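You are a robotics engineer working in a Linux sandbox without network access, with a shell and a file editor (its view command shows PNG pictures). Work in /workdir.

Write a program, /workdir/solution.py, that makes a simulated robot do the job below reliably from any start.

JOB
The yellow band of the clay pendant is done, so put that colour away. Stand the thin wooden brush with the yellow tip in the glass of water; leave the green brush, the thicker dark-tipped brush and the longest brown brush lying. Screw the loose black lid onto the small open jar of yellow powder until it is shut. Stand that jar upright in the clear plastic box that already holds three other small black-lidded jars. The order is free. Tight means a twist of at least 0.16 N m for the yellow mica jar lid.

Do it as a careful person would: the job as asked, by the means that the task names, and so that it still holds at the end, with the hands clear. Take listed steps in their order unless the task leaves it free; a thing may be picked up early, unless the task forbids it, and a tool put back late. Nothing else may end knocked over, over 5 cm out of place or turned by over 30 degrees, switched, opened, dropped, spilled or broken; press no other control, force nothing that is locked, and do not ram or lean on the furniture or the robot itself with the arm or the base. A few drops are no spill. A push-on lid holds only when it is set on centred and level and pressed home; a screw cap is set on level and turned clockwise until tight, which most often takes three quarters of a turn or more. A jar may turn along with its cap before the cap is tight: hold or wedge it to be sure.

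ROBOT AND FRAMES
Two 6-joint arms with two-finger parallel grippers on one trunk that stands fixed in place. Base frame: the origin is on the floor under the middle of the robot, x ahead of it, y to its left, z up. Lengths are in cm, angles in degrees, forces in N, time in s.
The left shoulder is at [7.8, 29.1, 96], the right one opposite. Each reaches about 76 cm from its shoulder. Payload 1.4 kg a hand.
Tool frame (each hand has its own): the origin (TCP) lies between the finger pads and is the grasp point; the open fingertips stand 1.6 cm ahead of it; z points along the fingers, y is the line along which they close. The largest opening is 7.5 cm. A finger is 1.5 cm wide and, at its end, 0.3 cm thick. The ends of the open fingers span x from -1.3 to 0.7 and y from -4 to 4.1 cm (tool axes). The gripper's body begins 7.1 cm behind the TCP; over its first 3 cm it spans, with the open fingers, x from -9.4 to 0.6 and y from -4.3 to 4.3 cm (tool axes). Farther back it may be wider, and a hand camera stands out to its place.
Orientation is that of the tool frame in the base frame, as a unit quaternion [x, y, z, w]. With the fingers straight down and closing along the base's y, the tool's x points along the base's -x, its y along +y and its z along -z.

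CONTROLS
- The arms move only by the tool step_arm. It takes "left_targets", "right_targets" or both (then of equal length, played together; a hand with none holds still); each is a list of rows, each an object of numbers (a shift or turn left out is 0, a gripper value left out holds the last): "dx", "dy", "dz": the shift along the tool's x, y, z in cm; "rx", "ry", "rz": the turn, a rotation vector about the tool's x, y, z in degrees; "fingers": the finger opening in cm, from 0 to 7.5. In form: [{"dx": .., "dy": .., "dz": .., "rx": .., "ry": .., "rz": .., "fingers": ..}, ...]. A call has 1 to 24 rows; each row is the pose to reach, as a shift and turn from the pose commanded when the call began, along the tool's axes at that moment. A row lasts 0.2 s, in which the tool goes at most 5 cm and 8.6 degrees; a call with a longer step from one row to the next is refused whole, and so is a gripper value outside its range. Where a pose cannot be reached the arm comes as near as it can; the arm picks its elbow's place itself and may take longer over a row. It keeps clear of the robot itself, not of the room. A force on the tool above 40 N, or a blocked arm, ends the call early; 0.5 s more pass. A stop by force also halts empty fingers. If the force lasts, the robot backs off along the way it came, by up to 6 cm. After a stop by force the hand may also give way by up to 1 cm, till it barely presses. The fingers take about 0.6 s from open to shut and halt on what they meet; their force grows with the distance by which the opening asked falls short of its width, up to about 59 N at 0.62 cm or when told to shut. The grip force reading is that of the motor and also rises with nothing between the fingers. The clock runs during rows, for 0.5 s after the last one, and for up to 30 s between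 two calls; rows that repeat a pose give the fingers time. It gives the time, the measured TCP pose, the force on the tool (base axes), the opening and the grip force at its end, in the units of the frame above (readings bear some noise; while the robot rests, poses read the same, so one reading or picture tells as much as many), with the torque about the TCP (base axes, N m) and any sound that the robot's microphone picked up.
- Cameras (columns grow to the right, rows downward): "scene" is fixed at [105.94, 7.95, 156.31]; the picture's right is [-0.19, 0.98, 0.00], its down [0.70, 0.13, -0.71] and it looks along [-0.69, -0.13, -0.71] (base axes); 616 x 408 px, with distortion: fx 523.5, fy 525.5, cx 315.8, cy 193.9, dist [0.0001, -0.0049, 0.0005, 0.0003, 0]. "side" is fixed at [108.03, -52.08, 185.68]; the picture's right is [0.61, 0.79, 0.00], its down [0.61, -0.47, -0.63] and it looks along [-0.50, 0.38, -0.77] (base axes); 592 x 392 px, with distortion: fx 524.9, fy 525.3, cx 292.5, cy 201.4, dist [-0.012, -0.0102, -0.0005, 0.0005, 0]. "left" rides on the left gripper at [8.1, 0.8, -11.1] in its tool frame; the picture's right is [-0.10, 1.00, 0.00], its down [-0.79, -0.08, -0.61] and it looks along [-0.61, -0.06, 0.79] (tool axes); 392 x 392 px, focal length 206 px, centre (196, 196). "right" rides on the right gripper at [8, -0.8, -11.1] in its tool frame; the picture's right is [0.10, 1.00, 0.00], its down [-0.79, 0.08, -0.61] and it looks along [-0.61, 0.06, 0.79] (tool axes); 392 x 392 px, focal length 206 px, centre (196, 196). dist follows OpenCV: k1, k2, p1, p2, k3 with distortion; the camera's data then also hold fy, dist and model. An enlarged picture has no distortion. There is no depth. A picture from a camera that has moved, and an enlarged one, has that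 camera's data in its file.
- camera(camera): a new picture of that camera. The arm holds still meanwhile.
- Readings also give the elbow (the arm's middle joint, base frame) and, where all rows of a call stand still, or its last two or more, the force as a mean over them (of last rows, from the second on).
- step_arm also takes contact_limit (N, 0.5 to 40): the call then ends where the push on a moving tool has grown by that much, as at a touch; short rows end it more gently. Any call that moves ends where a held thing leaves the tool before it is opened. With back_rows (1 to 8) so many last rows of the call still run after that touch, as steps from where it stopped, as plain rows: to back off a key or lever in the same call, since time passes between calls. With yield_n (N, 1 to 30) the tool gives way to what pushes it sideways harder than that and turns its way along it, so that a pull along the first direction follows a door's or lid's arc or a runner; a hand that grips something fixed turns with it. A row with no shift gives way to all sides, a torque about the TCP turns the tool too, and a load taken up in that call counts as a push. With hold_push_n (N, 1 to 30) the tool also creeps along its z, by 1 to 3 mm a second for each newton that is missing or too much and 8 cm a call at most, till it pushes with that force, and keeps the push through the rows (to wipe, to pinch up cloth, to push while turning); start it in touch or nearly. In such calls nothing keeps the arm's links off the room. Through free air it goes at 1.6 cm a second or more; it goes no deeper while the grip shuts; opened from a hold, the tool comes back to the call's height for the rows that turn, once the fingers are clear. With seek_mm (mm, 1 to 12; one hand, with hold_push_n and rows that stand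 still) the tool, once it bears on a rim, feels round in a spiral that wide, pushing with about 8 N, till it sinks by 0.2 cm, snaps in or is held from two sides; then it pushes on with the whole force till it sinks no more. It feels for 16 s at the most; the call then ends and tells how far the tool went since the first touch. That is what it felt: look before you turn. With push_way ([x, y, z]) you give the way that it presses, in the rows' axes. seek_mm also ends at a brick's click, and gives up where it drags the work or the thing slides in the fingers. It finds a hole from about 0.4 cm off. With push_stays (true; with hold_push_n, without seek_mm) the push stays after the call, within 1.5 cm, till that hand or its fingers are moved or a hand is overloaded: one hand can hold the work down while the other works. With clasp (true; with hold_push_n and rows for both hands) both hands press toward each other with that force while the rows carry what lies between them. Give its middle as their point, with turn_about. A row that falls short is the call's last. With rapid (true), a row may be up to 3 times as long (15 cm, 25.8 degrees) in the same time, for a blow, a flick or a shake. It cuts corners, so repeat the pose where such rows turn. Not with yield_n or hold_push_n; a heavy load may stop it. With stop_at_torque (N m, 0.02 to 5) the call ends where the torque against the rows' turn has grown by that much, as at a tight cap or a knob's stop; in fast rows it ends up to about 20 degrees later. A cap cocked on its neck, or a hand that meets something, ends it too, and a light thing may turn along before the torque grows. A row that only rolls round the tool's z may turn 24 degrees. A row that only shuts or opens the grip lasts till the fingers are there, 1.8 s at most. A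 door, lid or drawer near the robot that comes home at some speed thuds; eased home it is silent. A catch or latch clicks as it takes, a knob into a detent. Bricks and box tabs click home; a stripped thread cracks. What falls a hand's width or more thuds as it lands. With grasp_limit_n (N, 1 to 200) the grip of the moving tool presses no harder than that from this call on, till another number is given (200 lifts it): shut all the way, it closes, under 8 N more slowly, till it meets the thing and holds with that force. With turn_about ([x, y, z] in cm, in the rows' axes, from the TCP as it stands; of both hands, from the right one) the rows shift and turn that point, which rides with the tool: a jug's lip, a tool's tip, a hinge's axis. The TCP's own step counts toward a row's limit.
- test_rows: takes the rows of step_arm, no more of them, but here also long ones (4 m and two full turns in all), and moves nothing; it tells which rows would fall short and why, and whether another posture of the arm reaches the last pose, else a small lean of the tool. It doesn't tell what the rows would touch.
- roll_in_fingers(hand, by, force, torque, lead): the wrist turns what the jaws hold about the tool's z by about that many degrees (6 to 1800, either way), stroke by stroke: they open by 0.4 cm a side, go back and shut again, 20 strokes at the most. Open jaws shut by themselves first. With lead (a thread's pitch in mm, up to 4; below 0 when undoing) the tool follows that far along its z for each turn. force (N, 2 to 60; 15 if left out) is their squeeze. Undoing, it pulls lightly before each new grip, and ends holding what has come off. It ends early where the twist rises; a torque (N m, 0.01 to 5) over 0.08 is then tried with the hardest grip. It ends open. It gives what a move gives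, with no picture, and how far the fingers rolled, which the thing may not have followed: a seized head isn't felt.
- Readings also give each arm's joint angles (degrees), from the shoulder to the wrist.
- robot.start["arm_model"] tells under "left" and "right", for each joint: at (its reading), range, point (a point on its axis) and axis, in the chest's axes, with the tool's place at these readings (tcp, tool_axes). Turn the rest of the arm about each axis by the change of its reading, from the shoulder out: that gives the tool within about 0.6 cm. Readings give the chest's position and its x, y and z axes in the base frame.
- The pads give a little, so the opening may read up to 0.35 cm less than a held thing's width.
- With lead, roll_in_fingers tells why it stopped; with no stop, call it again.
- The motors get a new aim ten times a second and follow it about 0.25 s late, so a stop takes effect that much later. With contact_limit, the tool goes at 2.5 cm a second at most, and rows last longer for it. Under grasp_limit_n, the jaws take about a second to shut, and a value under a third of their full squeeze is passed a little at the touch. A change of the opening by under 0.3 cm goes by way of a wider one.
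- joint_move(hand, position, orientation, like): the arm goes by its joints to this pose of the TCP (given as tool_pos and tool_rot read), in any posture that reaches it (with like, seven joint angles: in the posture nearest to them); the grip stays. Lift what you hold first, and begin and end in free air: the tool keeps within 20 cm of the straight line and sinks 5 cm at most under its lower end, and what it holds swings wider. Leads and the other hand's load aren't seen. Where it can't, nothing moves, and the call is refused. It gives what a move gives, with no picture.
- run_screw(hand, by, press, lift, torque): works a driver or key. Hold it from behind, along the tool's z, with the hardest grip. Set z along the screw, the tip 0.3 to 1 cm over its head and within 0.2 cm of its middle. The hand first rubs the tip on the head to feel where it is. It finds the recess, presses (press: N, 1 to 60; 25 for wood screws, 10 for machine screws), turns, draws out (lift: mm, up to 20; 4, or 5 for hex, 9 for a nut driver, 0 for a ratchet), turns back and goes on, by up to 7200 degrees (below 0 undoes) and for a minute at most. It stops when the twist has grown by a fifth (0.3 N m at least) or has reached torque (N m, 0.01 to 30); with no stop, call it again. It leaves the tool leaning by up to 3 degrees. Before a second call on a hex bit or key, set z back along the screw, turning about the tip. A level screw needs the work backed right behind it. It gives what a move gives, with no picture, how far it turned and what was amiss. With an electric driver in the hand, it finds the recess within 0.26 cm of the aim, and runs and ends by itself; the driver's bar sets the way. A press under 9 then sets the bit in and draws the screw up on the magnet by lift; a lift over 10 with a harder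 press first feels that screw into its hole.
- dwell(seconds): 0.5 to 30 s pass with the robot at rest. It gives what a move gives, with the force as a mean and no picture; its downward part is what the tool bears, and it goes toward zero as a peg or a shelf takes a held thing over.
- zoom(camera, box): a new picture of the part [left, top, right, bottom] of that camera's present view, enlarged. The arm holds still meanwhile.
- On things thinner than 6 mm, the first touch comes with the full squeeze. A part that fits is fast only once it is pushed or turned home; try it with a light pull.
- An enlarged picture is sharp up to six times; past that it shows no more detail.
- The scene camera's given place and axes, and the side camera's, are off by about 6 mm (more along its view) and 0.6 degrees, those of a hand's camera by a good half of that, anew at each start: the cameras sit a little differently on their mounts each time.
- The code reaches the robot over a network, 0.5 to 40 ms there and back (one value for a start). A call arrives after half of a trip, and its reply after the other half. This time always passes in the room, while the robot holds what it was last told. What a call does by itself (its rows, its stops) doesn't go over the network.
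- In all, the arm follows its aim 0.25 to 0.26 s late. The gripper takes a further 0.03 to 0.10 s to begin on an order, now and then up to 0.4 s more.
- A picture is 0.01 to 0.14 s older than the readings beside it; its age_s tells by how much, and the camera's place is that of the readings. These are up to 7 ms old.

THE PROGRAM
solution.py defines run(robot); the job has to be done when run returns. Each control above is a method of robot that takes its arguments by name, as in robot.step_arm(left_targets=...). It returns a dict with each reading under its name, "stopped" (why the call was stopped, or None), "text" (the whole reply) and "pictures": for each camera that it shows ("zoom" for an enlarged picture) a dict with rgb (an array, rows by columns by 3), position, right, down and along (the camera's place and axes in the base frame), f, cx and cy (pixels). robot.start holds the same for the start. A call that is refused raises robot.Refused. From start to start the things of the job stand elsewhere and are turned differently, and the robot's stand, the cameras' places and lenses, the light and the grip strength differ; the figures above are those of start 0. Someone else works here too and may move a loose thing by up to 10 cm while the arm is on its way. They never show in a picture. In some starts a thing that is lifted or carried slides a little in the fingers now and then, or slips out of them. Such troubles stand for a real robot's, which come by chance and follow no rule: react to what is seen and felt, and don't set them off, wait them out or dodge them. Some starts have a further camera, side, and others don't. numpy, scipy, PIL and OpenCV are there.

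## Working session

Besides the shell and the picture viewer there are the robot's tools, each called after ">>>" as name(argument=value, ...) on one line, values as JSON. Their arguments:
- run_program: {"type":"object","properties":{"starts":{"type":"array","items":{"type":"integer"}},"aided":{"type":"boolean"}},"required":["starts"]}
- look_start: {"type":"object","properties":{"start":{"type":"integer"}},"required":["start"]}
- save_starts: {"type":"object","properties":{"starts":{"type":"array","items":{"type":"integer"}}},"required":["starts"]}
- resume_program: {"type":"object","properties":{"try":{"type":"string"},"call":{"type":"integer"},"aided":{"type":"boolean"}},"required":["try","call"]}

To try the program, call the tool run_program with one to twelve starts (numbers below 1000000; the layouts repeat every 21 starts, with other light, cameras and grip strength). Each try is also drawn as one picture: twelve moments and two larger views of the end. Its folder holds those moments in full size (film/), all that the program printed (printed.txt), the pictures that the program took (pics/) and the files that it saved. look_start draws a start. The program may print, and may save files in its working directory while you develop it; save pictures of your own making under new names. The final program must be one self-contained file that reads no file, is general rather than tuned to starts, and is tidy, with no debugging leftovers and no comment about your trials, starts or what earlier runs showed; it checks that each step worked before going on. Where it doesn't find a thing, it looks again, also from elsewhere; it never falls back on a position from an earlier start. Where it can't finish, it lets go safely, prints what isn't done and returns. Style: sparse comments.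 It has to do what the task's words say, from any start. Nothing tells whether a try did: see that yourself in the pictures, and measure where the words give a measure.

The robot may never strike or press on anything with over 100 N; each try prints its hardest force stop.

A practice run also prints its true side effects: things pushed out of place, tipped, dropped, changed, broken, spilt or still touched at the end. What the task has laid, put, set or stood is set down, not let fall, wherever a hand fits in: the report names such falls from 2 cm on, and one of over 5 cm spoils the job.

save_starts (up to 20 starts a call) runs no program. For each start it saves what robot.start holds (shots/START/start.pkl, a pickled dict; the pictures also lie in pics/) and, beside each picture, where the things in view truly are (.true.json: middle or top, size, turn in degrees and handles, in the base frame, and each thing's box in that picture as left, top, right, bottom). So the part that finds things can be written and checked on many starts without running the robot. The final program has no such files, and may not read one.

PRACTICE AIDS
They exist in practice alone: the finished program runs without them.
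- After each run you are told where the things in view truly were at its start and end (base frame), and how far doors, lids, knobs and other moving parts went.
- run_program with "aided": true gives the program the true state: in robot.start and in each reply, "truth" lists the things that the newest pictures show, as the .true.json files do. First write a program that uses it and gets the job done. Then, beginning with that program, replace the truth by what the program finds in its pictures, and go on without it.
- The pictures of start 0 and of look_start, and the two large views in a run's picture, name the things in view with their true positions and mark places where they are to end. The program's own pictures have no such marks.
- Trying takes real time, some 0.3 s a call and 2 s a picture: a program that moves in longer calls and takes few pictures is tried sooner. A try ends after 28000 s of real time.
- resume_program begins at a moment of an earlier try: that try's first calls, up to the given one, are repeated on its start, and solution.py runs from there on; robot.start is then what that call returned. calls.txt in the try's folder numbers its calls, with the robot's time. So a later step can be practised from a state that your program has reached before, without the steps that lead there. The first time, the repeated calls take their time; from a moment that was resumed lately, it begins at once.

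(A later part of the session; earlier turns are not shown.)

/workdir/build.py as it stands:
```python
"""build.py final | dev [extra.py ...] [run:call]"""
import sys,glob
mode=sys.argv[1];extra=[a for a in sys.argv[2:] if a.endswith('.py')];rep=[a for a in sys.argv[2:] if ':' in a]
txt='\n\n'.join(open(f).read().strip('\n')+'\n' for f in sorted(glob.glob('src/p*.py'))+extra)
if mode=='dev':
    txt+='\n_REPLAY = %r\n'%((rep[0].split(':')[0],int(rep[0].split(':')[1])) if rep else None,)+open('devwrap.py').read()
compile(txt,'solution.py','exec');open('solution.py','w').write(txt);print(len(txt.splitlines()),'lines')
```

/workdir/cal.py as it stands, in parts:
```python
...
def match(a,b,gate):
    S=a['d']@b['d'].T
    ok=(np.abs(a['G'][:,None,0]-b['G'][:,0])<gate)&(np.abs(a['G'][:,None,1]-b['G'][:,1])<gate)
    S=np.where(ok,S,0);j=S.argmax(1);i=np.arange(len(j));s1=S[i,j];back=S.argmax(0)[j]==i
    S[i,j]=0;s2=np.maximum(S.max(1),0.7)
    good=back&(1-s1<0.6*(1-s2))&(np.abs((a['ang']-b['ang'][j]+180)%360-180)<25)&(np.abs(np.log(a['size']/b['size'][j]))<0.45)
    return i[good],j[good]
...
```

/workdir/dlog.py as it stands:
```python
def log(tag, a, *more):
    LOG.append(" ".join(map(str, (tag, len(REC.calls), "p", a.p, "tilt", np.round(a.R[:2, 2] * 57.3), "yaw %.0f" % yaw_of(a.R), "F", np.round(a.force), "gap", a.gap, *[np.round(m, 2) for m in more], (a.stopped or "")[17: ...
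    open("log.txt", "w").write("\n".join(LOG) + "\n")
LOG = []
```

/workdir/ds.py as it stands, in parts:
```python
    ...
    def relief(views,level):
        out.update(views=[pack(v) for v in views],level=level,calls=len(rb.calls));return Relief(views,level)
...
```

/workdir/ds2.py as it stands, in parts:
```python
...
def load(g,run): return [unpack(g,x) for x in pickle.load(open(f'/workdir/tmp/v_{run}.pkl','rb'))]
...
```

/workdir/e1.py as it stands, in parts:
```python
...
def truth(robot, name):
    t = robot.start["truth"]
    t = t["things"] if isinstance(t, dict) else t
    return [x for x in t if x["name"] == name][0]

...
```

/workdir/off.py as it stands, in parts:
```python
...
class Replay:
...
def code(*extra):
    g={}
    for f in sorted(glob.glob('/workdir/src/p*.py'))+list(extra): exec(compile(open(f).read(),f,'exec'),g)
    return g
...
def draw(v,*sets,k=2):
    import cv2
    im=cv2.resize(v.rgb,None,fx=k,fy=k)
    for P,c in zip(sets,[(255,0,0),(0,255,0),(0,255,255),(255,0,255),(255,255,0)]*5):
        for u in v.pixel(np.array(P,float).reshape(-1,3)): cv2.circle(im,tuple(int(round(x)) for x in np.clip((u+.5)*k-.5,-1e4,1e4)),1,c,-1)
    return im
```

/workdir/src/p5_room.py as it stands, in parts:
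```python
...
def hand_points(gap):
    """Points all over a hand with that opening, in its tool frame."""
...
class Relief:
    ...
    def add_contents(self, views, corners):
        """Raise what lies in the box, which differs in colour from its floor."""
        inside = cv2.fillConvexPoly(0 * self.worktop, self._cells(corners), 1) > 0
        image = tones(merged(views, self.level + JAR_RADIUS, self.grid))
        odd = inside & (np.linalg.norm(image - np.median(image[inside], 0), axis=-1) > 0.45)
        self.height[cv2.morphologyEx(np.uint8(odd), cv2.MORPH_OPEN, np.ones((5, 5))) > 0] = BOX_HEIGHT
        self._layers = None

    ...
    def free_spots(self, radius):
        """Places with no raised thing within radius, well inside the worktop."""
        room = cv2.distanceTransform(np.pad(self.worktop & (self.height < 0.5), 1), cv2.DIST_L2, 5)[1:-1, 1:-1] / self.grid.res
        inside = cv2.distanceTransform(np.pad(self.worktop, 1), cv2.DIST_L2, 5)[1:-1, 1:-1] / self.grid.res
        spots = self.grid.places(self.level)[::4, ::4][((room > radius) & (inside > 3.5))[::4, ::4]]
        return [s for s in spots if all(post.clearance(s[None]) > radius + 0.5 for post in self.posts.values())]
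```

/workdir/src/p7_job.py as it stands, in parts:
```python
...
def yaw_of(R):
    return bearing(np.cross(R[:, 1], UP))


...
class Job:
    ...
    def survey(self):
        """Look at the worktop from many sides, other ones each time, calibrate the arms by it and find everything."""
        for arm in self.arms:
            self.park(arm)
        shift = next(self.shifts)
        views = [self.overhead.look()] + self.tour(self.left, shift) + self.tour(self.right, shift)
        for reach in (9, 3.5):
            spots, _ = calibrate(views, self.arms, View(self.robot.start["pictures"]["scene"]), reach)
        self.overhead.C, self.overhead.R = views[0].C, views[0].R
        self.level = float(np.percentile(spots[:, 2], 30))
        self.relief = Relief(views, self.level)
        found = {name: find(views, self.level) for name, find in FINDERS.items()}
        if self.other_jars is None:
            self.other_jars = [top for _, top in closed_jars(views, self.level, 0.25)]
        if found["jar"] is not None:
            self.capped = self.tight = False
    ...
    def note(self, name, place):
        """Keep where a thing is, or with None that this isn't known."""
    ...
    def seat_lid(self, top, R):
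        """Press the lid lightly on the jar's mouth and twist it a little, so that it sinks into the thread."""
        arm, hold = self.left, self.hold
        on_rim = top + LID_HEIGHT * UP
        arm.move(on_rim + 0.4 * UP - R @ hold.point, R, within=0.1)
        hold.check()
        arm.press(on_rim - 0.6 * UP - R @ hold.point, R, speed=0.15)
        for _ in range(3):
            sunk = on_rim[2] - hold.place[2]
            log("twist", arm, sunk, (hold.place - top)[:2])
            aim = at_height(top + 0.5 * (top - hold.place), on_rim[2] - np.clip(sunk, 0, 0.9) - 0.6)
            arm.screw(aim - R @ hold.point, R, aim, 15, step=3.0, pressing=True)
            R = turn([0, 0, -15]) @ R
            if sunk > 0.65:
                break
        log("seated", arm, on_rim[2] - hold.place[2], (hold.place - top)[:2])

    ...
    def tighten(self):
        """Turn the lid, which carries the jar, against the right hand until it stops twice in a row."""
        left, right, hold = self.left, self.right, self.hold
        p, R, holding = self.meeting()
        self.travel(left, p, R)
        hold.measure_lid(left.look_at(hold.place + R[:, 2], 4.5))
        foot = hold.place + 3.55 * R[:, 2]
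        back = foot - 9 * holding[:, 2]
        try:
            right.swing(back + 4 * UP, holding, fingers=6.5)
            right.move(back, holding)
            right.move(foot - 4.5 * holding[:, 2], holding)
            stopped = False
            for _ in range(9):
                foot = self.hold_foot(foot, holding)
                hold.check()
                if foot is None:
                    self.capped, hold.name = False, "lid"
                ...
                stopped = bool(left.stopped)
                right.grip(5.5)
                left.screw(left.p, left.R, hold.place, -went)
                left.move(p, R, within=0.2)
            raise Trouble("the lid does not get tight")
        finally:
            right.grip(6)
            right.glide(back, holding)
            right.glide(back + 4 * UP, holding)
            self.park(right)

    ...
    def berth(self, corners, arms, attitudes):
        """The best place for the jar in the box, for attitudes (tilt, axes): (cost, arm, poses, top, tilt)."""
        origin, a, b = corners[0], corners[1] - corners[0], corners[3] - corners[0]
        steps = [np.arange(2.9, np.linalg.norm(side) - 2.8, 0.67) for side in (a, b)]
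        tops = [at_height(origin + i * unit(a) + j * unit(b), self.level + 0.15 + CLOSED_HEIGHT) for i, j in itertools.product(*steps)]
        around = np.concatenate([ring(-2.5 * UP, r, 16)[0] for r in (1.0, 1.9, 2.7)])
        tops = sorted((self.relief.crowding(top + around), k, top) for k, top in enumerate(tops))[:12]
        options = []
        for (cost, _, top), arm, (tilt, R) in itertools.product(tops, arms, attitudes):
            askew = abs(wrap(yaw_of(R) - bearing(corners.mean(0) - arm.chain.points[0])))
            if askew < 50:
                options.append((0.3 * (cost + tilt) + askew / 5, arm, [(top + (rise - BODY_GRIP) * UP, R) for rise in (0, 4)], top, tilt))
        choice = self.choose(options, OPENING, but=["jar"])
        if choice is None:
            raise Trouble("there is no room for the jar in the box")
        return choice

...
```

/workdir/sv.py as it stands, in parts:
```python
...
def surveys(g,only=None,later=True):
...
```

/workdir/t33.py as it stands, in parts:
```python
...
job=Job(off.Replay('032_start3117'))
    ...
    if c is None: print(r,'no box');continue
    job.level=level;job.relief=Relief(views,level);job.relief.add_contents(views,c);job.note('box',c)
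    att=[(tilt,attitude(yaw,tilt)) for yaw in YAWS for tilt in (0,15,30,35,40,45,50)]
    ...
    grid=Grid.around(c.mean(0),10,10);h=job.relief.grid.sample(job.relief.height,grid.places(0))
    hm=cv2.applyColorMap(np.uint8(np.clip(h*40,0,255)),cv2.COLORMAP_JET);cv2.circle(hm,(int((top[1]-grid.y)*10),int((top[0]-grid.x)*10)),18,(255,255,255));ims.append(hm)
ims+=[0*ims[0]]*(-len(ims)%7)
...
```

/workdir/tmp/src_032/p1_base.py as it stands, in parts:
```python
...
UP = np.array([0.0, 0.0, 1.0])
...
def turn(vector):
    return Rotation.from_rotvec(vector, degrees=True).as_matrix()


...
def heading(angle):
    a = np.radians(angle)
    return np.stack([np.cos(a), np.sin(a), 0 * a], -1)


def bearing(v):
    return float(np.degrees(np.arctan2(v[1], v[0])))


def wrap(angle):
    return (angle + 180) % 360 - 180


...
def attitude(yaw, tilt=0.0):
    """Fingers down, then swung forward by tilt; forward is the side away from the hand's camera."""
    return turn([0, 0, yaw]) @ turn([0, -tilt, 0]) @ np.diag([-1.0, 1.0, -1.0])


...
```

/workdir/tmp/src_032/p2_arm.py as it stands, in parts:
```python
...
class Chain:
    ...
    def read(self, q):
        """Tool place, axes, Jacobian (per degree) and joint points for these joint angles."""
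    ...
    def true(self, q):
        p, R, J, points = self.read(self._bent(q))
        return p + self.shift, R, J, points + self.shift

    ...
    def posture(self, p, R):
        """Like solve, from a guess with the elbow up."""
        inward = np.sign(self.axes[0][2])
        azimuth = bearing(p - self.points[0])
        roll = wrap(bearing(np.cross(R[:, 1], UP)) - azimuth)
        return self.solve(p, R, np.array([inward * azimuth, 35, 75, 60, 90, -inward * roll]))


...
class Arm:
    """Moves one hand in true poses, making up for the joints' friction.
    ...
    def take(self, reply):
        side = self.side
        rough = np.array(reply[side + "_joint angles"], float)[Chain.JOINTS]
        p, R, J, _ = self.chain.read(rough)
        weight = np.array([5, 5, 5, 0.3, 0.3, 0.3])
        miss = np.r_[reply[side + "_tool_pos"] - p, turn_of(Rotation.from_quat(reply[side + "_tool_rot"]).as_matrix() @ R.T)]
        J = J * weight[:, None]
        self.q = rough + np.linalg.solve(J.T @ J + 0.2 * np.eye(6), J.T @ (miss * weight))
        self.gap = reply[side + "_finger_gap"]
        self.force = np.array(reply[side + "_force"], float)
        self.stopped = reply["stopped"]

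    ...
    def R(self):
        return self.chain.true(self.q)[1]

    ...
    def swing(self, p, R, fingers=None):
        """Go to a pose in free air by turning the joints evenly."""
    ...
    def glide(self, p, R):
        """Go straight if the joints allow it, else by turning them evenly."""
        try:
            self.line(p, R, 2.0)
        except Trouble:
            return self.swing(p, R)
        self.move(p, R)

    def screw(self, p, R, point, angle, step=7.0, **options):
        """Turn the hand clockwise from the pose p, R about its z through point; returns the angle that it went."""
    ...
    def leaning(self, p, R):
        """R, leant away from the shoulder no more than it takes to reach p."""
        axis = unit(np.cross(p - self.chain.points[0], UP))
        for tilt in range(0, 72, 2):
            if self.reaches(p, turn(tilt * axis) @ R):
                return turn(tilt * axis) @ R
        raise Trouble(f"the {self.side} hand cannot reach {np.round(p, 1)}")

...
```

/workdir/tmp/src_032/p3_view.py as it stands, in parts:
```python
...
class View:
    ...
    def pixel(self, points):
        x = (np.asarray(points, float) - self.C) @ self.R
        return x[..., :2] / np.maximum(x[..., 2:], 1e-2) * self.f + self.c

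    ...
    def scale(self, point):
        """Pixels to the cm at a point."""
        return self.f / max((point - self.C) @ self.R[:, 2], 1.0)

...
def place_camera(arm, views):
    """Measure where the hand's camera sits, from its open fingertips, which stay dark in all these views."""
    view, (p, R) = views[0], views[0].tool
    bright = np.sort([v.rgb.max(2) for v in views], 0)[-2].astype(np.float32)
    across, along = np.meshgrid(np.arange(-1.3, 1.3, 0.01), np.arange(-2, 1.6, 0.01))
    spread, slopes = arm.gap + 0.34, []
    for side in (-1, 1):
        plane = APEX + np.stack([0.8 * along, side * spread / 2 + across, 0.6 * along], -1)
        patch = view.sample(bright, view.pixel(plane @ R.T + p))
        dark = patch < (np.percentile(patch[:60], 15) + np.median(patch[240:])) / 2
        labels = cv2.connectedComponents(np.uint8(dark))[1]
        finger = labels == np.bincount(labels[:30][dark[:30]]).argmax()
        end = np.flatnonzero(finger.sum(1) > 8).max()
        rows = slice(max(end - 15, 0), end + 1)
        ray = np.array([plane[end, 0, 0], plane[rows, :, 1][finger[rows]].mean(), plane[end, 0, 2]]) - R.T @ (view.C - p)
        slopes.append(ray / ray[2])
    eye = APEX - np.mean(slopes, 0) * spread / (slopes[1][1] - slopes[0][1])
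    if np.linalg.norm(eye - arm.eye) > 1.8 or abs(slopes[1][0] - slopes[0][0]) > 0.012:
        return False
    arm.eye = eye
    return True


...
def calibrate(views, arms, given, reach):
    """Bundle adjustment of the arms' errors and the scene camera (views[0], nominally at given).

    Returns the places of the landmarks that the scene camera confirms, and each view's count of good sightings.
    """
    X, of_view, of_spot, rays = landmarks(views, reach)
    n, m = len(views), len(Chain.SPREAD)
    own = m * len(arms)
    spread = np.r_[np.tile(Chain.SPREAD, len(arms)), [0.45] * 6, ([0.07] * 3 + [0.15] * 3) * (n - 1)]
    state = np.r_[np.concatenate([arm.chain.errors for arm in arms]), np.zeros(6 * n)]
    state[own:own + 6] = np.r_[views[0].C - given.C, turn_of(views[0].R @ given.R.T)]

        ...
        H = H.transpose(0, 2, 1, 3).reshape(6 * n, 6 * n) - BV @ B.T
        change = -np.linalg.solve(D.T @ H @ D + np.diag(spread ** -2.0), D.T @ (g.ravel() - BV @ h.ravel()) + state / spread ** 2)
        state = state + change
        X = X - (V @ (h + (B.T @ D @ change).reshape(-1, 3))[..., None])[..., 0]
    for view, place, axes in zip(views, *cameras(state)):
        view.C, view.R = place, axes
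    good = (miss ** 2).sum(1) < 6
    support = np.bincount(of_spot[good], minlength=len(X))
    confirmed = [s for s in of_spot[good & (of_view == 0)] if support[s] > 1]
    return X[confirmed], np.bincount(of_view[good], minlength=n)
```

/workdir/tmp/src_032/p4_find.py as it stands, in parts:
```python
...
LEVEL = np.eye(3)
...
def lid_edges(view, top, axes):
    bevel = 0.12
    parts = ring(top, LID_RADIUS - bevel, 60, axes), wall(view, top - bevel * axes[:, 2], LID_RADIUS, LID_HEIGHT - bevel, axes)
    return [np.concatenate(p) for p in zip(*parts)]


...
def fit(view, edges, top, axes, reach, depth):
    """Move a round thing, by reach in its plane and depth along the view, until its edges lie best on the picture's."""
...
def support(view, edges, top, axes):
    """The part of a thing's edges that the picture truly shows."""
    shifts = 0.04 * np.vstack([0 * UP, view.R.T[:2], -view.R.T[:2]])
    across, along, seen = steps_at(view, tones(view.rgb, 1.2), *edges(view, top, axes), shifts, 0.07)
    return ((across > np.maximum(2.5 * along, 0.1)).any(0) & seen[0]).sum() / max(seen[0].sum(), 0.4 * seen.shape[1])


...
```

```bash
cd /workdir && cut -c1-200 runs/033_start6/log.txt | grep -v "^foot\|^turn\|^twist" | tail -32
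```

```text
seated 72 p [41.15  9.94 85.18] tilt [ 1. -1.] yaw -105 F [ 0. -1. -0.] gap 3.4 0.05 [ 0.25 -0.08] 
in hand 77 p [41.64  9.06 88.  ] tilt [ 0. -0.] yaw -60 F [-4.  3. -0.] gap 3.4 [ 0.03  0.   -0.04] 
in hand 79 p [41.61  9.2  88.05] tilt [-0. -0.] yaw -60 F [-3.  2. -0.] gap 3.4 [-0.03 -0.    0.04] 
approach jar 79 p [41.61  9.2  88.05] tilt [-0. -0.] yaw -60 F [-3.  2. -0.] gap 3.4 0.07 
seated 91 p [41.17  9.79 84.29] tilt [ 0. -1.] yaw -90 F [ 4. -4.  1.] gap 3.4 0.81 [ 0.16 -0.37] 
in hand 97 p [40.87 11.96 87.88] tilt [ 0. -0.] yaw 90 F [ 0. -0.  2.] gap 3.4 [-0.03  0.   -0.  ] 
in hand 101 p [ 43.93   9.98 100.95] tilt [ -0. -33.] yaw 60 F [-4.  0. -1.] gap 3.4 [ 0.04 -0.01 -0.04] 
berth 139 p [ 25.77 -29.99 100.84] tilt [-1. -0.] yaw 0 F [ 0.  2. -2.] gap 6.01 30 
in hand 142 p [38.38  4.25 87.15] tilt [ 0. -0.] yaw 30 F [-1.  0.  2.] gap 3.38 [-0.02  0.03  0.04] 
set down 144 p [38.27  4.26 83.95] tilt [-0.  0.] yaw 30 F [ 2. -0.  4.] gap 3.38 [-0.05 -0.01 -0.11] 
stands 148 p [38.15  4.27 86.56] tilt [-1.  0.] yaw 30 F [ 0. -1. -2.] gap 4.58 [-0.1  -0.02 -0.09] 
approach jar 155 p [41.18 10.69 85.99] tilt [28. 10.] yaw 20 F [-3. -5. -0.] gap 4.61 -1 
survey 197 p [26.01 29.96 99.78] tilt [-1. -0.] yaw -0 F [-5.  2. -5.] gap 4.58 80.09 [34.25 -1.75 87.79] [37.88  4.25 83.81] -1 [31.04 11.5  80.54] [ 58.83 -19.83  83.69] 
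survey 237 p [25.96 29.97 99.8 ] tilt [-0. -0.] yaw -0 F [-5.  1. -4.] gap 4.58 80.14 [34.38 -1.75 87.84] [37.88  4.12 83.86] -1 [31.12 11.4  80.59] [ 58.5  -20.5   83.74] 
berth 237 p [ 26.11 -29.96  99.84] tilt [-0.  0.] yaw 0 F [-2. -0. -2.] gap 4.61 30 
approach jar 241 p [37.93  4.27 86.03] tilt [15. 26.] yaw 60 F [2. 1. 1.] gap 4.61 -1 
survey 283 p [26.07 30.03 99.76] tilt [-0. -0.] yaw -0 F [-2.  1. -1.] gap 4.58 80.08 [34.38 -1.75 87.78] [37.88  4.12 83.8 ] -1 [31.1  11.5  80.53] [ 58.83 -20.17  83.68] 
approach jar 286 p [38.01  4.39 86.04] tilt [15. 26.] yaw 60 F [-0. -0.  2.] gap 4.61 -1 
box likeness 299 p [ 61.05 -16.32  86.6 ] tilt [29.  5.] yaw 10 F [13.  2.  1.] gap 3.41 0.78 
approach box 299 p [ 61.05 -16.32  86.6 ] tilt [29.  5.] yaw 10 F [13.  2.  1.] gap 3.41 0.0 
in hand 300 p [ 61.05 -16.32  86.6 ] tilt [29.  5.] yaw 10 F [13.  2.  1.] gap 3.41 [-0.33 -0.03  0.29] 
set down 303 p [ 60.81 -16.18  82.79] tilt [30.  5.] yaw 10 F [2. 0. 3.] gap 3.4 [-0.04  0.22 -0.32] 
stands 307 p [ 60.73 -16.24  85.71] tilt [30.  5.] yaw 10 F [ 0. -0. -2.] gap 4.6 [-0.25  0.32 -0.1 ] 
brush seen 312 p [31.14 16.82 86.73] tilt [  1. -20.] yaw -88 F [ 0. -1.  2.] gap 1.9 0.68 0.37 
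approach brush 312 p [31.14 16.82 86.73] tilt [  1. -20.] yaw -88 F [ 0. -1.  2.] gap 1.9 0.12 
brush down 316 p [31.31  8.83 81.72] tilt [  1. -20.] yaw -88 F [-0.  0.  3.] gap 1.9 
brush grip 317 p [31.24  8.74 81.72] tilt [  1. -20.] yaw -88 F [ 1. -0.  4.] gap 0.38 
approach glass 324 p [ 39.34  -4.49 101.47] tilt [ 49. -28.] yaw -30 F [ 0. -0.  3.] gap 0.38 0.18 
swung 326 p [ 39.34  -4.49 101.47] tilt [ 49. -28.] yaw -30 F [ 0. -0.  3.] gap 0.38 0.38 -3.5 -0.2 0.28 
in glass 328 p [37.76 -3.57 92.31] tilt [ 49. -28.] yaw -30 F [-0.  0.  2.] gap 0.38 
leaning 367 p [ 25.89  30.01 105.17] tilt [10. -0.] yaw 0 F [ 2. -2.  3.] gap 2.98 0.34 327 4 51.5 
survey 367 p [ 25.89  30.01 105.17] tilt [10. -0.] yaw 0 F [ 2. -2.  3.] gap 2.98 80.0 [34.38 -1.88 87.7 ] [ 60.75 -16.    83.72] -1 -1 [ 58.83 -20.5   83.6 ] 
```

```bash
cd /workdir && python3 - <<'E'
import pickle
for run,names in (('033_start3',['clay scrap','clear plastic bag','thin paint brush']),):
    d=pickle.load(open(f'runs/{run}/rec.pkl','rb'));last={}
    for n,(name,kw,r) in enumerate(d['calls'],1):
        if isinstance(r,tuple) or name=='step_arm': continue
        t=r.get('truth');t=t['things'] if isinstance(t,dict) else t or []
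        for x in t:
            if x['name'] in names:
                k=(x['name'],x['centre'][2]);v=(x['centre'],x.get('yaw'),x.get('corners'))
                if k in last and last[k][0]!=v: print(k,'between',last[k][1],n,last[k][0],v)
                last[k]=(v,n)
E
python3 - <<'E'
import sys;sys.path.insert(0,'/workdir')
import off,sv,numpy as np,cv2
g=off.code();globals().update(g)
r,views,level,t=next(sv.surveys(g,['032_start137402']))
ims=[]
for v in [views[0]]+views[7:]:
    c=np.array([48.8,-29.3,84]);u=v.pixel(c);s=v.scale(c)*9
    M=np.array([[150/s,0,150-u[0]*150/s],[0,150/s,150-u[1]*150/s]]);ims.append(cv2.warpAffine(v.rgb,M,(300,300))[...,::-1])
cv2.imwrite('/workdir/tmp/bag.png',np.vstack([np.hstack(ims[:3]),np.hstack(ims[3:])]))
E
```

```text
('thin paint brush', 80.4) between 90 97 ([42.4, 16.7, 80.4], -69.0, None) ([42.0, 16.6, 80.4], -70.0, None)
('clay scrap', 84.6) between 59 205 ([49.0, -24.4, 84.6], 168.0, None) ([48.8, -24.3, 84.6], 162.0, None)
('clear plastic bag', 84.5) between 56 205 ([48.8, -24.3, 84.5], None, [[53.3, -25.1, 81.7], [50.7, -20.2, 83.3], [44.3, -23.5, 89.6], [47.0, -28.5, 81.7]]) ([48.8, -24.3, 84.5], None, [[53.3, -25.3, 81.7], [50.9, -20.2, 81.7], [44.4, -23.3, 89.6], [46.8, -28.4, 80.1]])
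('clay scrap', 83.9) between 56 205 ([48.8, -24.6, 83.9], -124.0, None) ([48.7, -24.5, 83.9], -130.0, None)
('clay scrap', 83.2) between 56 205 ([49.2, -24.3, 83.2], -170.0, None) ([49.1, -24.2, 83.2], -176.0, None)
('clay scrap', 82.4) between 56 205 ([48.7, -24.6, 82.4], -138.0, None) ([48.6, -24.5, 82.4], -144.0, None)
('clay scrap', 81.5) between 56 223 ([49.0, -24.5, 81.5], -164.0, None) ([48.9, -24.5, 81.5], -170.0, None)
('clay scrap', 80.7) between 44 223 ([48.9, -24.5, 80.7], -150.0, None) ([48.8, -24.4, 80.7], -156.0, None)
```

View /workdir/tmp/bag.png

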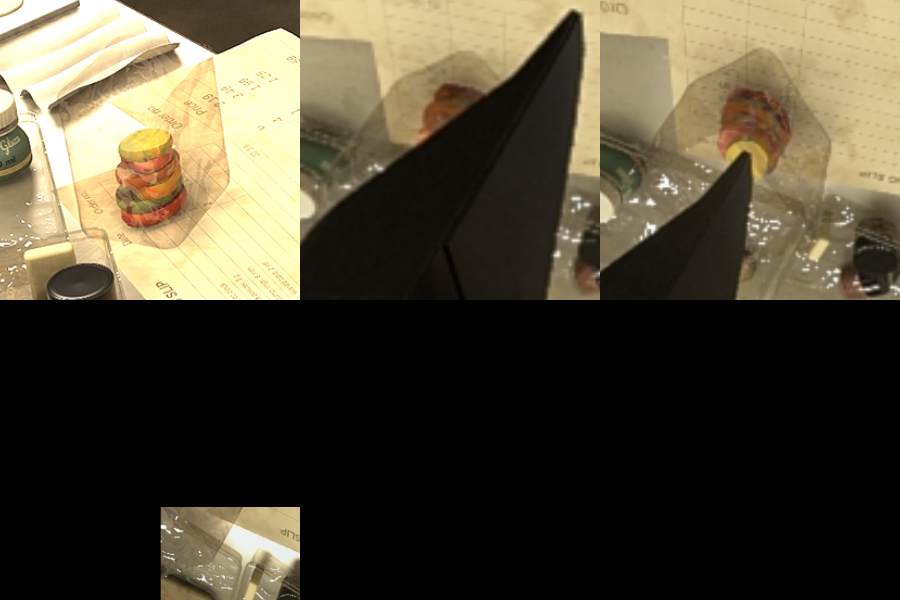

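```bash
cd /workdir && python3 - <<'E'
import glob,re,numpy as np
for d in sorted(glob.glob('runs/03[23]_*')):
    cur=[]
    for l in open(d+'/log.txt'):
        if l.startswith(('twist','seated')):
            m=re.match(r'(\w+) (\d+) p .*? yaw (\S+) F (\[.*?\]) gap \S+ (\S+) \[(.*?)\]',l)
            v=[float(x) for x in m[6].split()];cur.append(f"{float(m[5]):5.2f}({v[0]:5.2f},{v[1]:5.2f})")
            if m[1]=='seated': print(d[5:].ljust(16),m[3].rjust(4),' '.join(cur),m[4]);cur=[]
E
```

```text
032_start137402    60  0.06( 0.12,-0.07)  0.75(-0.11, 0.02)  0.93(-0.28,-0.07) [-6.  1.  2.]
032_start250881    45  0.29(-0.01,-0.08)  0.28(-0.17,-0.14)  0.27(-0.33,-0.21)  0.24(-0.31,-0.04) [-10.   4.   2.]
032_start250881    60  0.30( 0.06,-0.20)  1.04(-0.28, 0.06)  1.14(-0.43,-0.10) [-9.  3.  4.]
032_start3117      45  0.12( 0.08,-0.03)  0.11( 0.18,-0.20)  0.95(-0.31, 0.02)  0.92( 0.01, 0.24) [-5.  3.  3.]
032_start333337    60  0.15( 0.02,-0.07)  0.95(-0.13, 0.02)  1.06(-0.36,-0.19) [-7.  4.  3.]
032_start412096    75  0.79(-0.08,-0.04)  1.10(-0.03,-0.19) [-5.  1.  2.]
032_start48213     45  0.17( 0.05,-0.21)  0.60(-0.27,-0.12)  0.64(-0.48,-0.11)  0.62(-0.53, 0.12) [-9.  5.  3.]
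032_start587341    60  0.18(-0.03,-0.15)  0.97(-0.18,-0.15)  1.05(-0.27,-0.06) [-8.  2.  3.]
032_start640027    45  0.01( 0.20, 0.02) -0.06( 0.12,-0.14) -0.03(-0.14,-0.21) -0.06(-0.29,-0.17) [-8.  2.  4.]
032_start640027    45  0.18( 0.06,-0.03)  0.17(-0.08,-0.15)  0.14(-0.24,-0.22)  0.13(-0.29, 0.04) [-6.  2.  2.]
032_start640027    75  0.84(-0.24, 0.11)  0.96(-0.41,-0.08) [-5.  1.  3.]
032_start731958   -80  0.50( 0.03, 0.11)  0.80( 0.24, 0.02)  0.84( 0.39,-0.13) [ 5. -2.  1.]
032_start866420    75  0.81(-0.15,-0.02)  1.00(-0.36, 0.05) [-4.  0.  2.]
032_start90555    -80  0.09(-0.02,-0.09)  0.65( 0.10, 0.01)  0.87( 0.35,-0.12) [ 6. -2.  1.]
032_start954113    45  0.20( 0.02,-0.07)  0.22(-0.13, 0.03)  0.18(-0.20,-0.09)  0.16( 0.03, 0.03) [-1.  1.  2.]
032_start954113    60  0.12(-0.02,-0.10)  0.93(-0.26, 0.07)  0.99(-0.01,-0.03) [-6.  2.  2.]
033_start1         60  0.63(-0.05, 0.01)  1.04( 0.03,-0.18)  1.05(-0.10,-0.20) [-0. -1.  3.]
033_start10        60  0.20(-0.00,-0.10)  0.86(-0.15, 0.06)  1.06(-0.15,-0.12) [-4.  1.  3.]
033_start11       -95 -0.08( 0.04, 0.09) -0.16( 0.09,-0.08) -0.15( 0.09,-0.11) -0.12(-0.06, 0.02) [-1. -1.  0.]
033_start11       -95  0.13( 0.17, 0.03)  0.06( 0.22,-0.17)  0.07( 0.35,-0.12)  0.05( 0.31,-0.16) [ 6. -2.  2.]
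033_start11       -80  0.64(-0.07, 0.09)  1.05( 0.21,-0.04)  1.09( 0.18,-0.11) [ 9. -5.  0.]
033_start2         45  0.23( 0.18,-0.01)  0.23( 0.08,-0.12)  0.22(-0.13,-0.35)  0.18(-0.25,-0.11) [-7.  2.  0.]
033_start2         45  0.21( 0.10,-0.07)  0.18(-0.14,-0.07)  0.16(-0.26,-0.15)  0.17(-0.25,-0.01) [-7.  2.  2.]
033_start2         60  0.20( 0.04, 0.01)  0.77( 0.13,-0.02)  1.05(-0.19,-0.29) [-7.  1.  1.]
033_start3         60 -0.03(-0.08, 0.02)  0.73(-0.17, 0.01)  0.84(-0.43, 0.04) [-6.  2.  2.]
033_start5         60  0.51( 0.01,-0.05)  0.84(-0.09, 0.06)  0.88( 0.06,-0.05) [-6.  2.  0.]
033_start6       -105  0.13( 0.16,-0.12)  0.02( 0.10,-0.16)  0.01( 0.28,-0.25)  0.05( 0.25,-0.08) [ 0. -1. -0.]
033_start6        -90  0.36( 0.10,-0.08)  0.77( 0.05,-0.12)  0.81( 0.16,-0.37) [ 4. -4.  1.]
033_start7         60  0.23(-0.01, 0.04)  0.93(-0.08,-0.06)  1.06(-0.39,-0.03) [-6.  2.  1.]
033_start8        -80  0.53( 0.06, 0.02)  1.06( 0.20, 0.06)  1.06( 0.14,-0.14) [-2.  1. -0.]
033_start9         60  0.01( 0.00,-0.02)  0.76(-0.23,-0.05)  0.85(-0.36,-0.01) [-7.  2.  2.]
```

```bash
cd /workdir && python3 ds2.py 033_start6 && python3 - <<'E'
import off,ds2,numpy as np,cv2
g=off.code();globals().update(g)
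V=ds2.load(g,'033_start6');ims=[]
for v in V:
    if v.n in (155,241,286):
        top=v.known['jar'];t=fit(v,lid_edges,top,LEVEL,2.0,.5);print(v.n,top,t,support(v,lid_edges,t,LEVEL),v.truth.get('yellow mica jar lid'))
        im=off.draw(v,lid_edges(v,t,LEVEL)[0],k=1.3);m=cv2.resize(v.mask,im.shape[1::-1]);im[m==0]//=2;ims.append(im[...,::-1])
cv2.imwrite('tmp/a.png',np.hstack(ims))
E
```

```text
033_start6 96
155 [40.99 10.54 83.81] [42.13 12.42 84.32] 0.3717948717948718 {'name': 'yellow mica jar lid', 'centre': [38.0, 4.1, 83.0], 'size': [3.6, 3.6, 1.4], 'yaw': -102.0, 'tilt': 0, 'foot_top_z': [82.3, 83.7]}
241 [37.88  4.12 83.86] [37.98  4.17 83.96] 0.7244897959183674 {'name': 'yellow mica jar lid', 'centre': [38.0, 4.1, 83.0], 'size': [3.6, 3.6, 1.4], 'yaw': -102.0, 'tilt': 0, 'foot_top_z': [82.3, 83.7]}
286 [37.88  4.12 83.8 ] [38.    4.13 83.85] 0.7142857142857143 {'name': 'yellow mica jar lid', 'centre': [38.0, 4.1, 83.0], 'size': [3.6, 3.6, 1.4], 'yaw': -102.0, 'tilt': 0, 'foot_top_z': [82.3, 83.7]}
```

View /workdir/tmp/a.png

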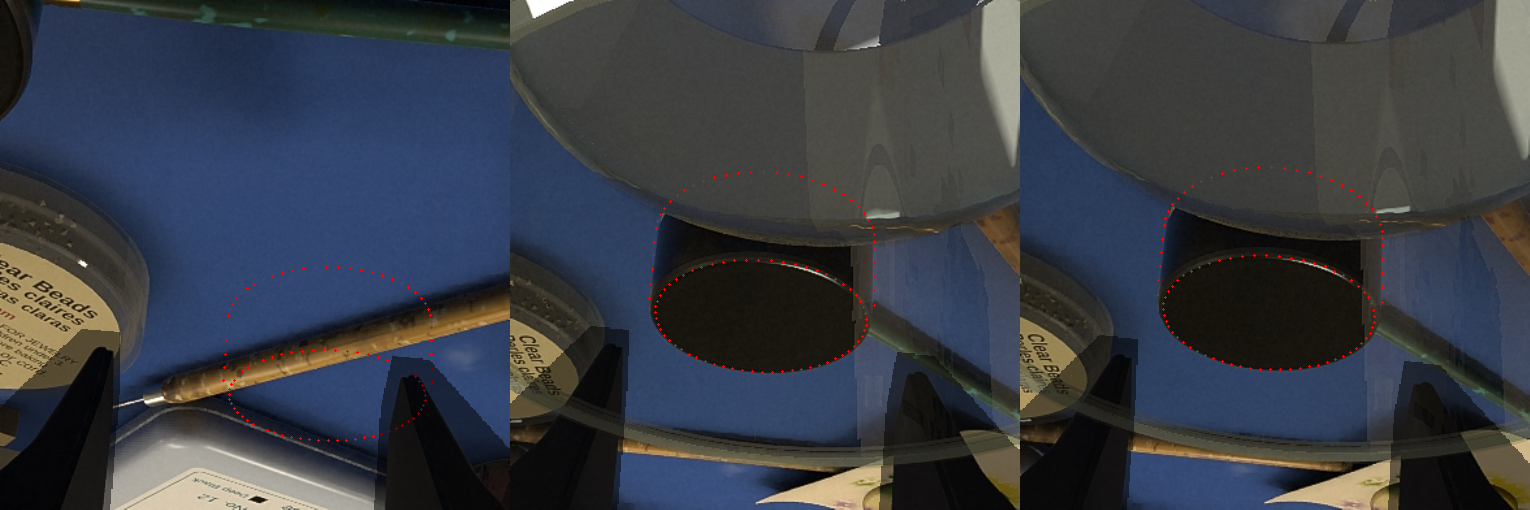

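```bash
cd /workdir && python3 - <<'E'
import off,numpy as np,itertools
g=off.code();globals().update(g)
rb=off.Replay('033_start3');a=Arm(rb,'right');pts=hand_points(7)
for x,y,rise,way in itertools.product((35,44),(10,20),(19,23),(80,90,100)):
    p,lean=np.array([x,y,80+rise]),turn(35*np.cross(UP,heading(way)));R=attitude(way,90);back=p-3.9*lean[:,2]-9*R[:,2]
    out=[]
    for up,z0 in((4,100),(8,100),(4,105),(8,105)):
        p0=np.array([26,-30,z0]);q0=a.chain.posture(p0,a.leaning(p0,attitude(0)))[0];q,m=a.chain.posture(back+up*UP,R)
        low=min((pts@a.chain.true(s)[1].T+a.chain.true(s)[0])[:,2].min() for s in np.linspace(q0,q,30)[:24]);out.append(f'{m:5.1f} {low:5.1f}')
    print(x,y,rise,way,' | '.join(out))
E
grep -h "^in hand" runs/03[123]_*/log.txt | awk '$7+0>95' | cut -c9-60 | awk '{print $3,$4,$5}' | tr -d '[]' | awk '{printf "%.0f %.0f %.0f\n",$1,$2,$3}' | sort | uniq -c
```

```text
35 10 19 80  26.1  90.0 |  30.9  93.5 |  26.1  91.4 |  30.9  95.0
35 10 19 90  20.7  90.4 |  20.7  93.8 |  20.7  91.8 |  20.7  95.3
35 10 19 100   8.4  91.0 |   8.4  94.2 |   8.4  92.5 |   8.4  95.8
35 10 23 80  30.9  93.5 |  35.4  95.0 |  30.9  95.0 |  35.4  98.4
35 10 23 90  20.7  93.8 |  20.7  95.1 |  20.7  95.3 |  20.7  98.6
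35 10 23 100   8.4  94.2 |   8.4  95.3 |   8.4  95.8 |   8.4  99.1
35 20 19 80  29.8  90.1 |  40.2  93.5 |  29.8  91.6 |  40.2  95.0
35 20 19 90  32.2  90.5 |  35.3  93.8 |  32.2  92.1 |  35.3  95.4
35 20 19 100  21.7  91.1 |  21.7  94.3 |  21.7  92.7 |  21.7  96.0
35 20 23 80  40.2  93.5 |  49.0  95.0 |  40.2  95.0 |  49.0  98.3
35 20 23 90  35.3  93.8 |  35.3  95.1 |  35.3  95.4 |  35.3  98.6
35 20 23 100  21.7  94.3 |  21.7  95.5 |  21.7  96.0 |  21.7  99.2
44 10 19 80  28.7  90.6 |  28.7  93.8 |  28.7  92.1 |  28.7  95.4
44 10 19 90  15.7  91.2 |  15.7  94.4 |  15.7  92.8 |  15.7  96.0
44 10 19 100   4.3  91.9 |   4.3  95.1 |   4.3  93.6 |   4.3  96.7
44 10 23 80  28.7  93.8 |  28.7  95.1 |  28.7  95.4 |  28.7  98.7
44 10 23 90  15.7  94.4 |  15.7  95.5 |  15.7  96.0 |  15.7  99.2
44 10 23 100   4.3  95.1 |   4.3  96.0 |   4.3  96.7 |   4.3  99.9
44 20 19 80  35.3  90.8 |  42.2  94.0 |  35.3  92.4 |  42.2  95.6
44 20 19 90  28.2  91.4 |  28.2  94.5 |  28.2  93.1 |  28.2  96.2
44 20 19 100  15.8  92.1 |  15.8  95.2 |  15.8  93.9 |  15.8  97.0
44 20 23 80  42.2  94.0 |  42.2  95.3 |  42.2  95.6 |  42.2  98.8
44 20 23 90  28.2  94.5 |  28.2  95.7 |  28.2  96.2 |  28.2  99.4
44 20 23 100  15.8  95.2 |  15.8  96.3 |  15.8  97.0 |  15.8 100.1
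      1 41 20 99
      8 44 10 99
      2 44 15 99
     16 44 20 99
```

```bash
cd /workdir && python3 - <<'E'
def sub(f,*pairs):
    s=open(f).read()
    for a,b in pairs:
        assert s.count(a)==1,(f,a,s.count(a))
        s=s.replace(a,b)
    open(f,'w').write(s)
sub('src/p7_job.py',
('''            right.swing(back + 4 * UP, holding, fingers=6.5)''','''            right.swing(back + 8 * UP, holding, fingers=6.5)'''),
('''            right.glide(back + 4 * UP, holding)''','''            right.glide(back + 8 * UP, holding)'''),
('''            arm.screw(aim - R @ hold.point, R, aim, 15, step=3.0, pressing=True)
            R = turn([0, 0, -15]) @ R
''','''            arm.screw(aim - R @ hold.point, R, aim, 7 if sunk > 0.65 else 15, step=3.0, pressing=True)
            R = turn([0, 0, -15]) @ R
'''),
('''        """The best place for the jar in the box, for attitudes (tilt, axes): (cost, arm, poses, top, tilt)."""
''','''        """The best place for the jar in the box, for attitudes (tilt, axes): (cost, arm, poses, top, tilt).

        The camera hangs low behind the hand; it is kept toward the robot's middle, where the worktop is seen best.
        """
'''),
('''            askew = abs(wrap(yaw_of(R) - bearing(corners.mean(0) - arm.chain.points[0])))
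            if askew < 50:
''','''            askew = abs(wrap(yaw_of(R) - bearing(corners.mean(0)) / 2))
            if askew < 60:
'''),
('''            spots, _ = calibrate(''','''            spots = calibrate('''),
)
sub('src/p5_room.py',('(inside > 3.5)','(inside > 6)'))
sub('src/p3_view.py',
('''    if np.linalg.norm(eye - arm.eye) > 1.8 or abs(slopes[1][0] - slopes[0][0]) > 0.012:
        return False
    arm.eye = eye
    return True
''','''    if np.linalg.norm(eye - arm.eye) < 1.8 and abs(slopes[1][0] - slopes[0][0]) < 0.012:
        arm.eye = eye
'''),
('''    Returns the places of the landmarks that the scene camera confirms, and each view's count of good sightings.''','''    Returns the places of the landmarks that the scene camera confirms.'''),
('''    confirmed = [s for s in of_spot[good & (of_view == 0)] if support[s] > 1]
    return X[confirmed], np.bincount(of_view[good], minlength=n)
''','''    return X[[s for s in of_spot[good & (of_view == 0)] if support[s] > 1]]
'''))
sub('src/p2_arm.py',('''        self.force = np.array(reply[side + "_force"], float)
''',''))
sub('dlog.py',('"F", np.round(a.force)','"F", np.round(next((c[2] for c in REC.calls[::-1] if c[0] == "step_arm" and isinstance(c[2], dict)), REC.start)[a.side + "_force"])'))
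sub('t33.py',("job.relief.add_contents(views,c);job.note('box',c)","job.note('box',c);job.relief.add_contents(views,c)"),("ims.append(hm)","ims.append(hm[:200,:200])"))
E
(python3 t33.py 0 > tmp/a.txt 2>&1 & python3 t33.py 1 > tmp/b.txt 2>&1; wait; cat tmp/a.txt tmp/b.txt | cut -d' ' -f1,4-)
```

```text
026_start0 local [-3.1   2.21] wall 1.6 tilt 45 yaw -5 cost 1.2
027_start2 local [-3.1   2.21] wall 1.6 tilt 40 yaw -10 cost 1.1
027_start4 local [-3.1   2.88] wall 1.0 tilt 30 yaw -10 cost 1.0
027_start6 local [-3.25  1.76] wall 2.1 tilt 30 yaw -10 cost 2.0
027_start9 local [-2.88  3.03] wall 0.8 tilt 40 yaw -10 cost 1.5
030_start11 local [-3.1   2.88] wall 1.0 tilt 40 yaw -10 cost 1.2
030_start13 local [-2.99  2.98] wall 0.9 tilt 40 yaw -10 cost 1.0
030_start16 local [-2.85  2.68] wall 1.2 tilt 40 yaw -10 cost 1.7
030_start21 local [-3.45  2.96] wall 0.9 tilt 45 yaw -5 cost 1.8
031_start201 local [-3.06  2.47] wall 1.4 tilt 30 yaw -10 cost 1.7
031_start203 local [-2.86  2.5 ] wall 1.3 tilt 30 yaw -10 cost 1.0
031_start205 local [-3.1   2.21] wall 1.6 tilt 40 yaw -10 cost 0.9
031_start207 local [-3.2   2.77] wall 1.1 tilt 40 yaw -10 cost 1.0
031_start209 local [-2.84  3.43] wall 0.4 tilt 40 yaw -10 cost 1.3
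031_start211 local [-3.4   2.06] wall 1.8 tilt 30 yaw -10 cost 0.6
032_start250881 local [-3.36  2.32] wall 1.5 tilt 40 yaw -10 cost 1.2
032_start333337 local [-4.13  1.26] wall 1.7 tilt 30 yaw -10 cost 1.1
032_start48213 local [-3.22  3.16] wall 0.7 tilt 40 yaw -10 cost 1.6
032_start640027 local [-2.95  2.58] wall 1.3 tilt 30 yaw -10 cost 0.8
032_start866420 local [-3.25  2.43] wall 1.4 tilt 40 yaw -10 cost 1.2
032_start954113 local [-3.25  3.18] wall 0.7 tilt 40 yaw -10 cost 1.2
027_start1 local [-3.4   2.06] wall 1.8 tilt 30 yaw -10 cost 0.6
027_start3 local [-2.86  2.76] wall 1.1 tilt 45 yaw -5 cost 1.3
027_start5 local [-3.02  2.31] wall 1.5 tilt 40 yaw -10 cost 0.9
027_start7 local [-3.02  2.31] wall 1.5 tilt 40 yaw -5 cost 1.3
030_start10 local [-3.1   2.21] wall 1.6 tilt 30 yaw -10 cost 0.7
030_start12 local [-3.4   2.06] wall 1.8 tilt 30 yaw -10 cost 0.5
030_start14 local [-3.1   2.21] wall 1.6 tilt 30 yaw -10 cost 0.7
030_start17 local [-2.33  2.85] wall 1.0 tilt 40 yaw -10 cost 1.1
031_start200 local [-3.4   2.73] wall 1.1 tilt 40 yaw -10 cost 1.4
031_start202 local [-3.92  2.51] wall 1.3 tilt 40 yaw -5 cost 1.3
031_start204 local [-3.1   2.21] wall 1.6 tilt 40 yaw -10 cost 0.8
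031_start206 local [-2.88  3.03] wall 0.8 tilt 40 yaw -10 cost 1.3
031_start208 local [-2.8   2.35] wall 1.5 tilt 40 yaw -10 cost 1.0
031_start210 local [-2.47  3.26] wall 0.6 tilt 45 yaw -5 cost 1.9
032_start137402 local [-2.99  2.98] wall 0.9 tilt 40 yaw -10 cost 1.8
032_start3117 local [-3.4   2.06] wall 1.8 tilt 40 yaw -10 cost 0.6
032_start412096 local [-2.95  2.58] wall 1.3 tilt 40 yaw -10 cost 1.0
032_start587341 local [-2.59  3.23] wall 0.6 tilt 40 yaw -10 cost 1.2
032_start731958 local [-2.68  3.09] wall 0.8 tilt 45 yaw -10 cost 2.5
032_start90555 local [-3.92  1.84] wall 1.9 tilt 40 yaw 0 cost 3.6
033_start6 local [-3.62  1.24] wall 2.2 tilt 30 yaw -10 cost 2.2
```

```bash
cd /workdir && python3 - <<'E'
f='src/p7_job.py';s=open(f).read()
a='''        steps = [np.arange(2.9, np.linalg.norm(side) - 2.8, 0.67) for side in (a, b)]
'''
assert a in s
s=s.replace(a,'''        steps = [np.linspace(3.7, length - 3.7, int(1.6 * length) - 11) for length in np.linalg.norm([a, b], axis=1)]
''')
open(f,'w').write(s)
E
(python3 t33.py 0 > tmp/a.txt 2>&1 & python3 t33.py 1 > tmp/b.txt 2>&1; wait; cat tmp/a.txt tmp/b.txt | cut -d' ' -f4- | sort | uniq -c | awk '{printf "%s;",$0}' | tr -s ' ')
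```

```text
 1 local [-1.76 2.5 ] wall 1.3 tilt 40 yaw -5 cost 2.8; 1 local [-2.35 2.15] wall 1.7 tilt 30 yaw -10 cost 0.9; 1 local [-2.54 2.49] wall 1.4 tilt 40 yaw -10 cost 1.1; 1 local [-2.7 2.29] wall 1.6 tilt 40 yaw -10 cost 1.0; 1 local [-2.77 2.69] wall 1.2 tilt 40 yaw -5 cost 1.5; 1 local [-2.85 2.08] wall 1.8 tilt 40 yaw -10 cost 1.0; 1 local [-2.86 1.85] wall 2.0 tilt 30 yaw -10 cost 0.8; 1 local [-2.86 1.85] wall 2.0 tilt 30 yaw -10 cost 2.5; 1 local [-2.92 2.25] wall 1.6 tilt 40 yaw -10 cost 1.0; 1 local [-2.92 2.25] wall 1.6 tilt 40 yaw -5 cost 1.3; 1 local [-2.93 1.74] wall 2.1 tilt 30 yaw -10 cost 1.8; 1 local [-3. 2.15] wall 1.7 tilt 30 yaw -10 cost 0.7; 1 local [-3. 2.15] wall 1.7 tilt 40 yaw -10 cost 1.0; 1 local [-3. 2.15] wall 1.7 tilt 40 yaw -10 cost 1.1; 1 local [-3. 2.15] wall 1.7 tilt 40 yaw -5 cost 1.3; 1 local [-3.08 2.04] wall 1.8 tilt 40 yaw -5 cost 1.5; 1 local [-3.15 2.45] wall 1.4 tilt 40 yaw -10 cost 1.0; 1 local [-3.16 1.7 ] wall 2.1 tilt 30 yaw -10 cost 2.1; 1 local [-3.16 1.7 ] wall 2.1 tilt 40 yaw -10 cost 1.6; 1 local [-3.23 1.6 ] wall 2.3 tilt 40 yaw -5 cost 2.0; 1 local [-3.23 2.34] wall 1.5 tilt 40 yaw -5 cost 1.8; 1 local [-3.3 2.24] wall 1.6 tilt 40 yaw -5 cost 1.9; 2 local [-3.3 2. ] wall 1.8 tilt 30 yaw -10 cost 0.7; 1 local [-3.3 2. ] wall 1.8 tilt 40 yaw -5 cost 1.2; 1 local [-3.36 1.74] wall 2.1 tilt 30 yaw -10 cost 0.7; 1 local [-3.42 2.72] wall 1.1 tilt 40 yaw -10 cost 0.8; 1 local [-3.43 1.97] wall 1.9 tilt 40 yaw -10 cost 1.1; 1 local [-3.45 2.3 ] wall 1.6 tilt 40 yaw -10 cost 0.9; 1 local [-3.45 2.3 ] wall 1.6 tilt 40 yaw -5 cost 1.6; 1 local [-3.51 1.85] wall 2.0 tilt 40 yaw -10 cost 0.7; 1 local [-3.58 2.27] wall 1.6 tilt 40 yaw -10 cost 0.7; 1 local [-3.58 2.27] wall 1.6 tilt 40 yaw -5 cost 1.7; 1 local [-3.66 2.15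] wall 1.7 tilt 30 yaw -10 cost 0.4; 1 local [-3.66 2.15] wall 1.7 tilt 40 yaw -10 cost 0.6; 1 local [-3.66 2.15] wall 1.7 tilt 40 yaw -10 cost 0.9; 1 local [-3.74 2.39] wall 1.5 tilt 40 yaw -10 cost 1.2; 1 local [-3.8 2.45] wall 1.4 tilt 40 yaw -5 cost 1.5; 1 local [-3.8 1.8] wall 2.0 tilt 40 yaw 0 cost 3.8; 1 local [-3.96 2. ] wall 1.8 tilt 30 yaw -10 cost 0.5; 1 local [-3.96 2. ] wall 1.8 tilt 40 yaw -10 cost 1.1; 1 local [-4.03 1.87] wall 1.8 tilt 30 yaw -10 cost 0.9;
```

```bash
cd /workdir && python3 build.py dev dlog.py
```

```text
1746 lines
```

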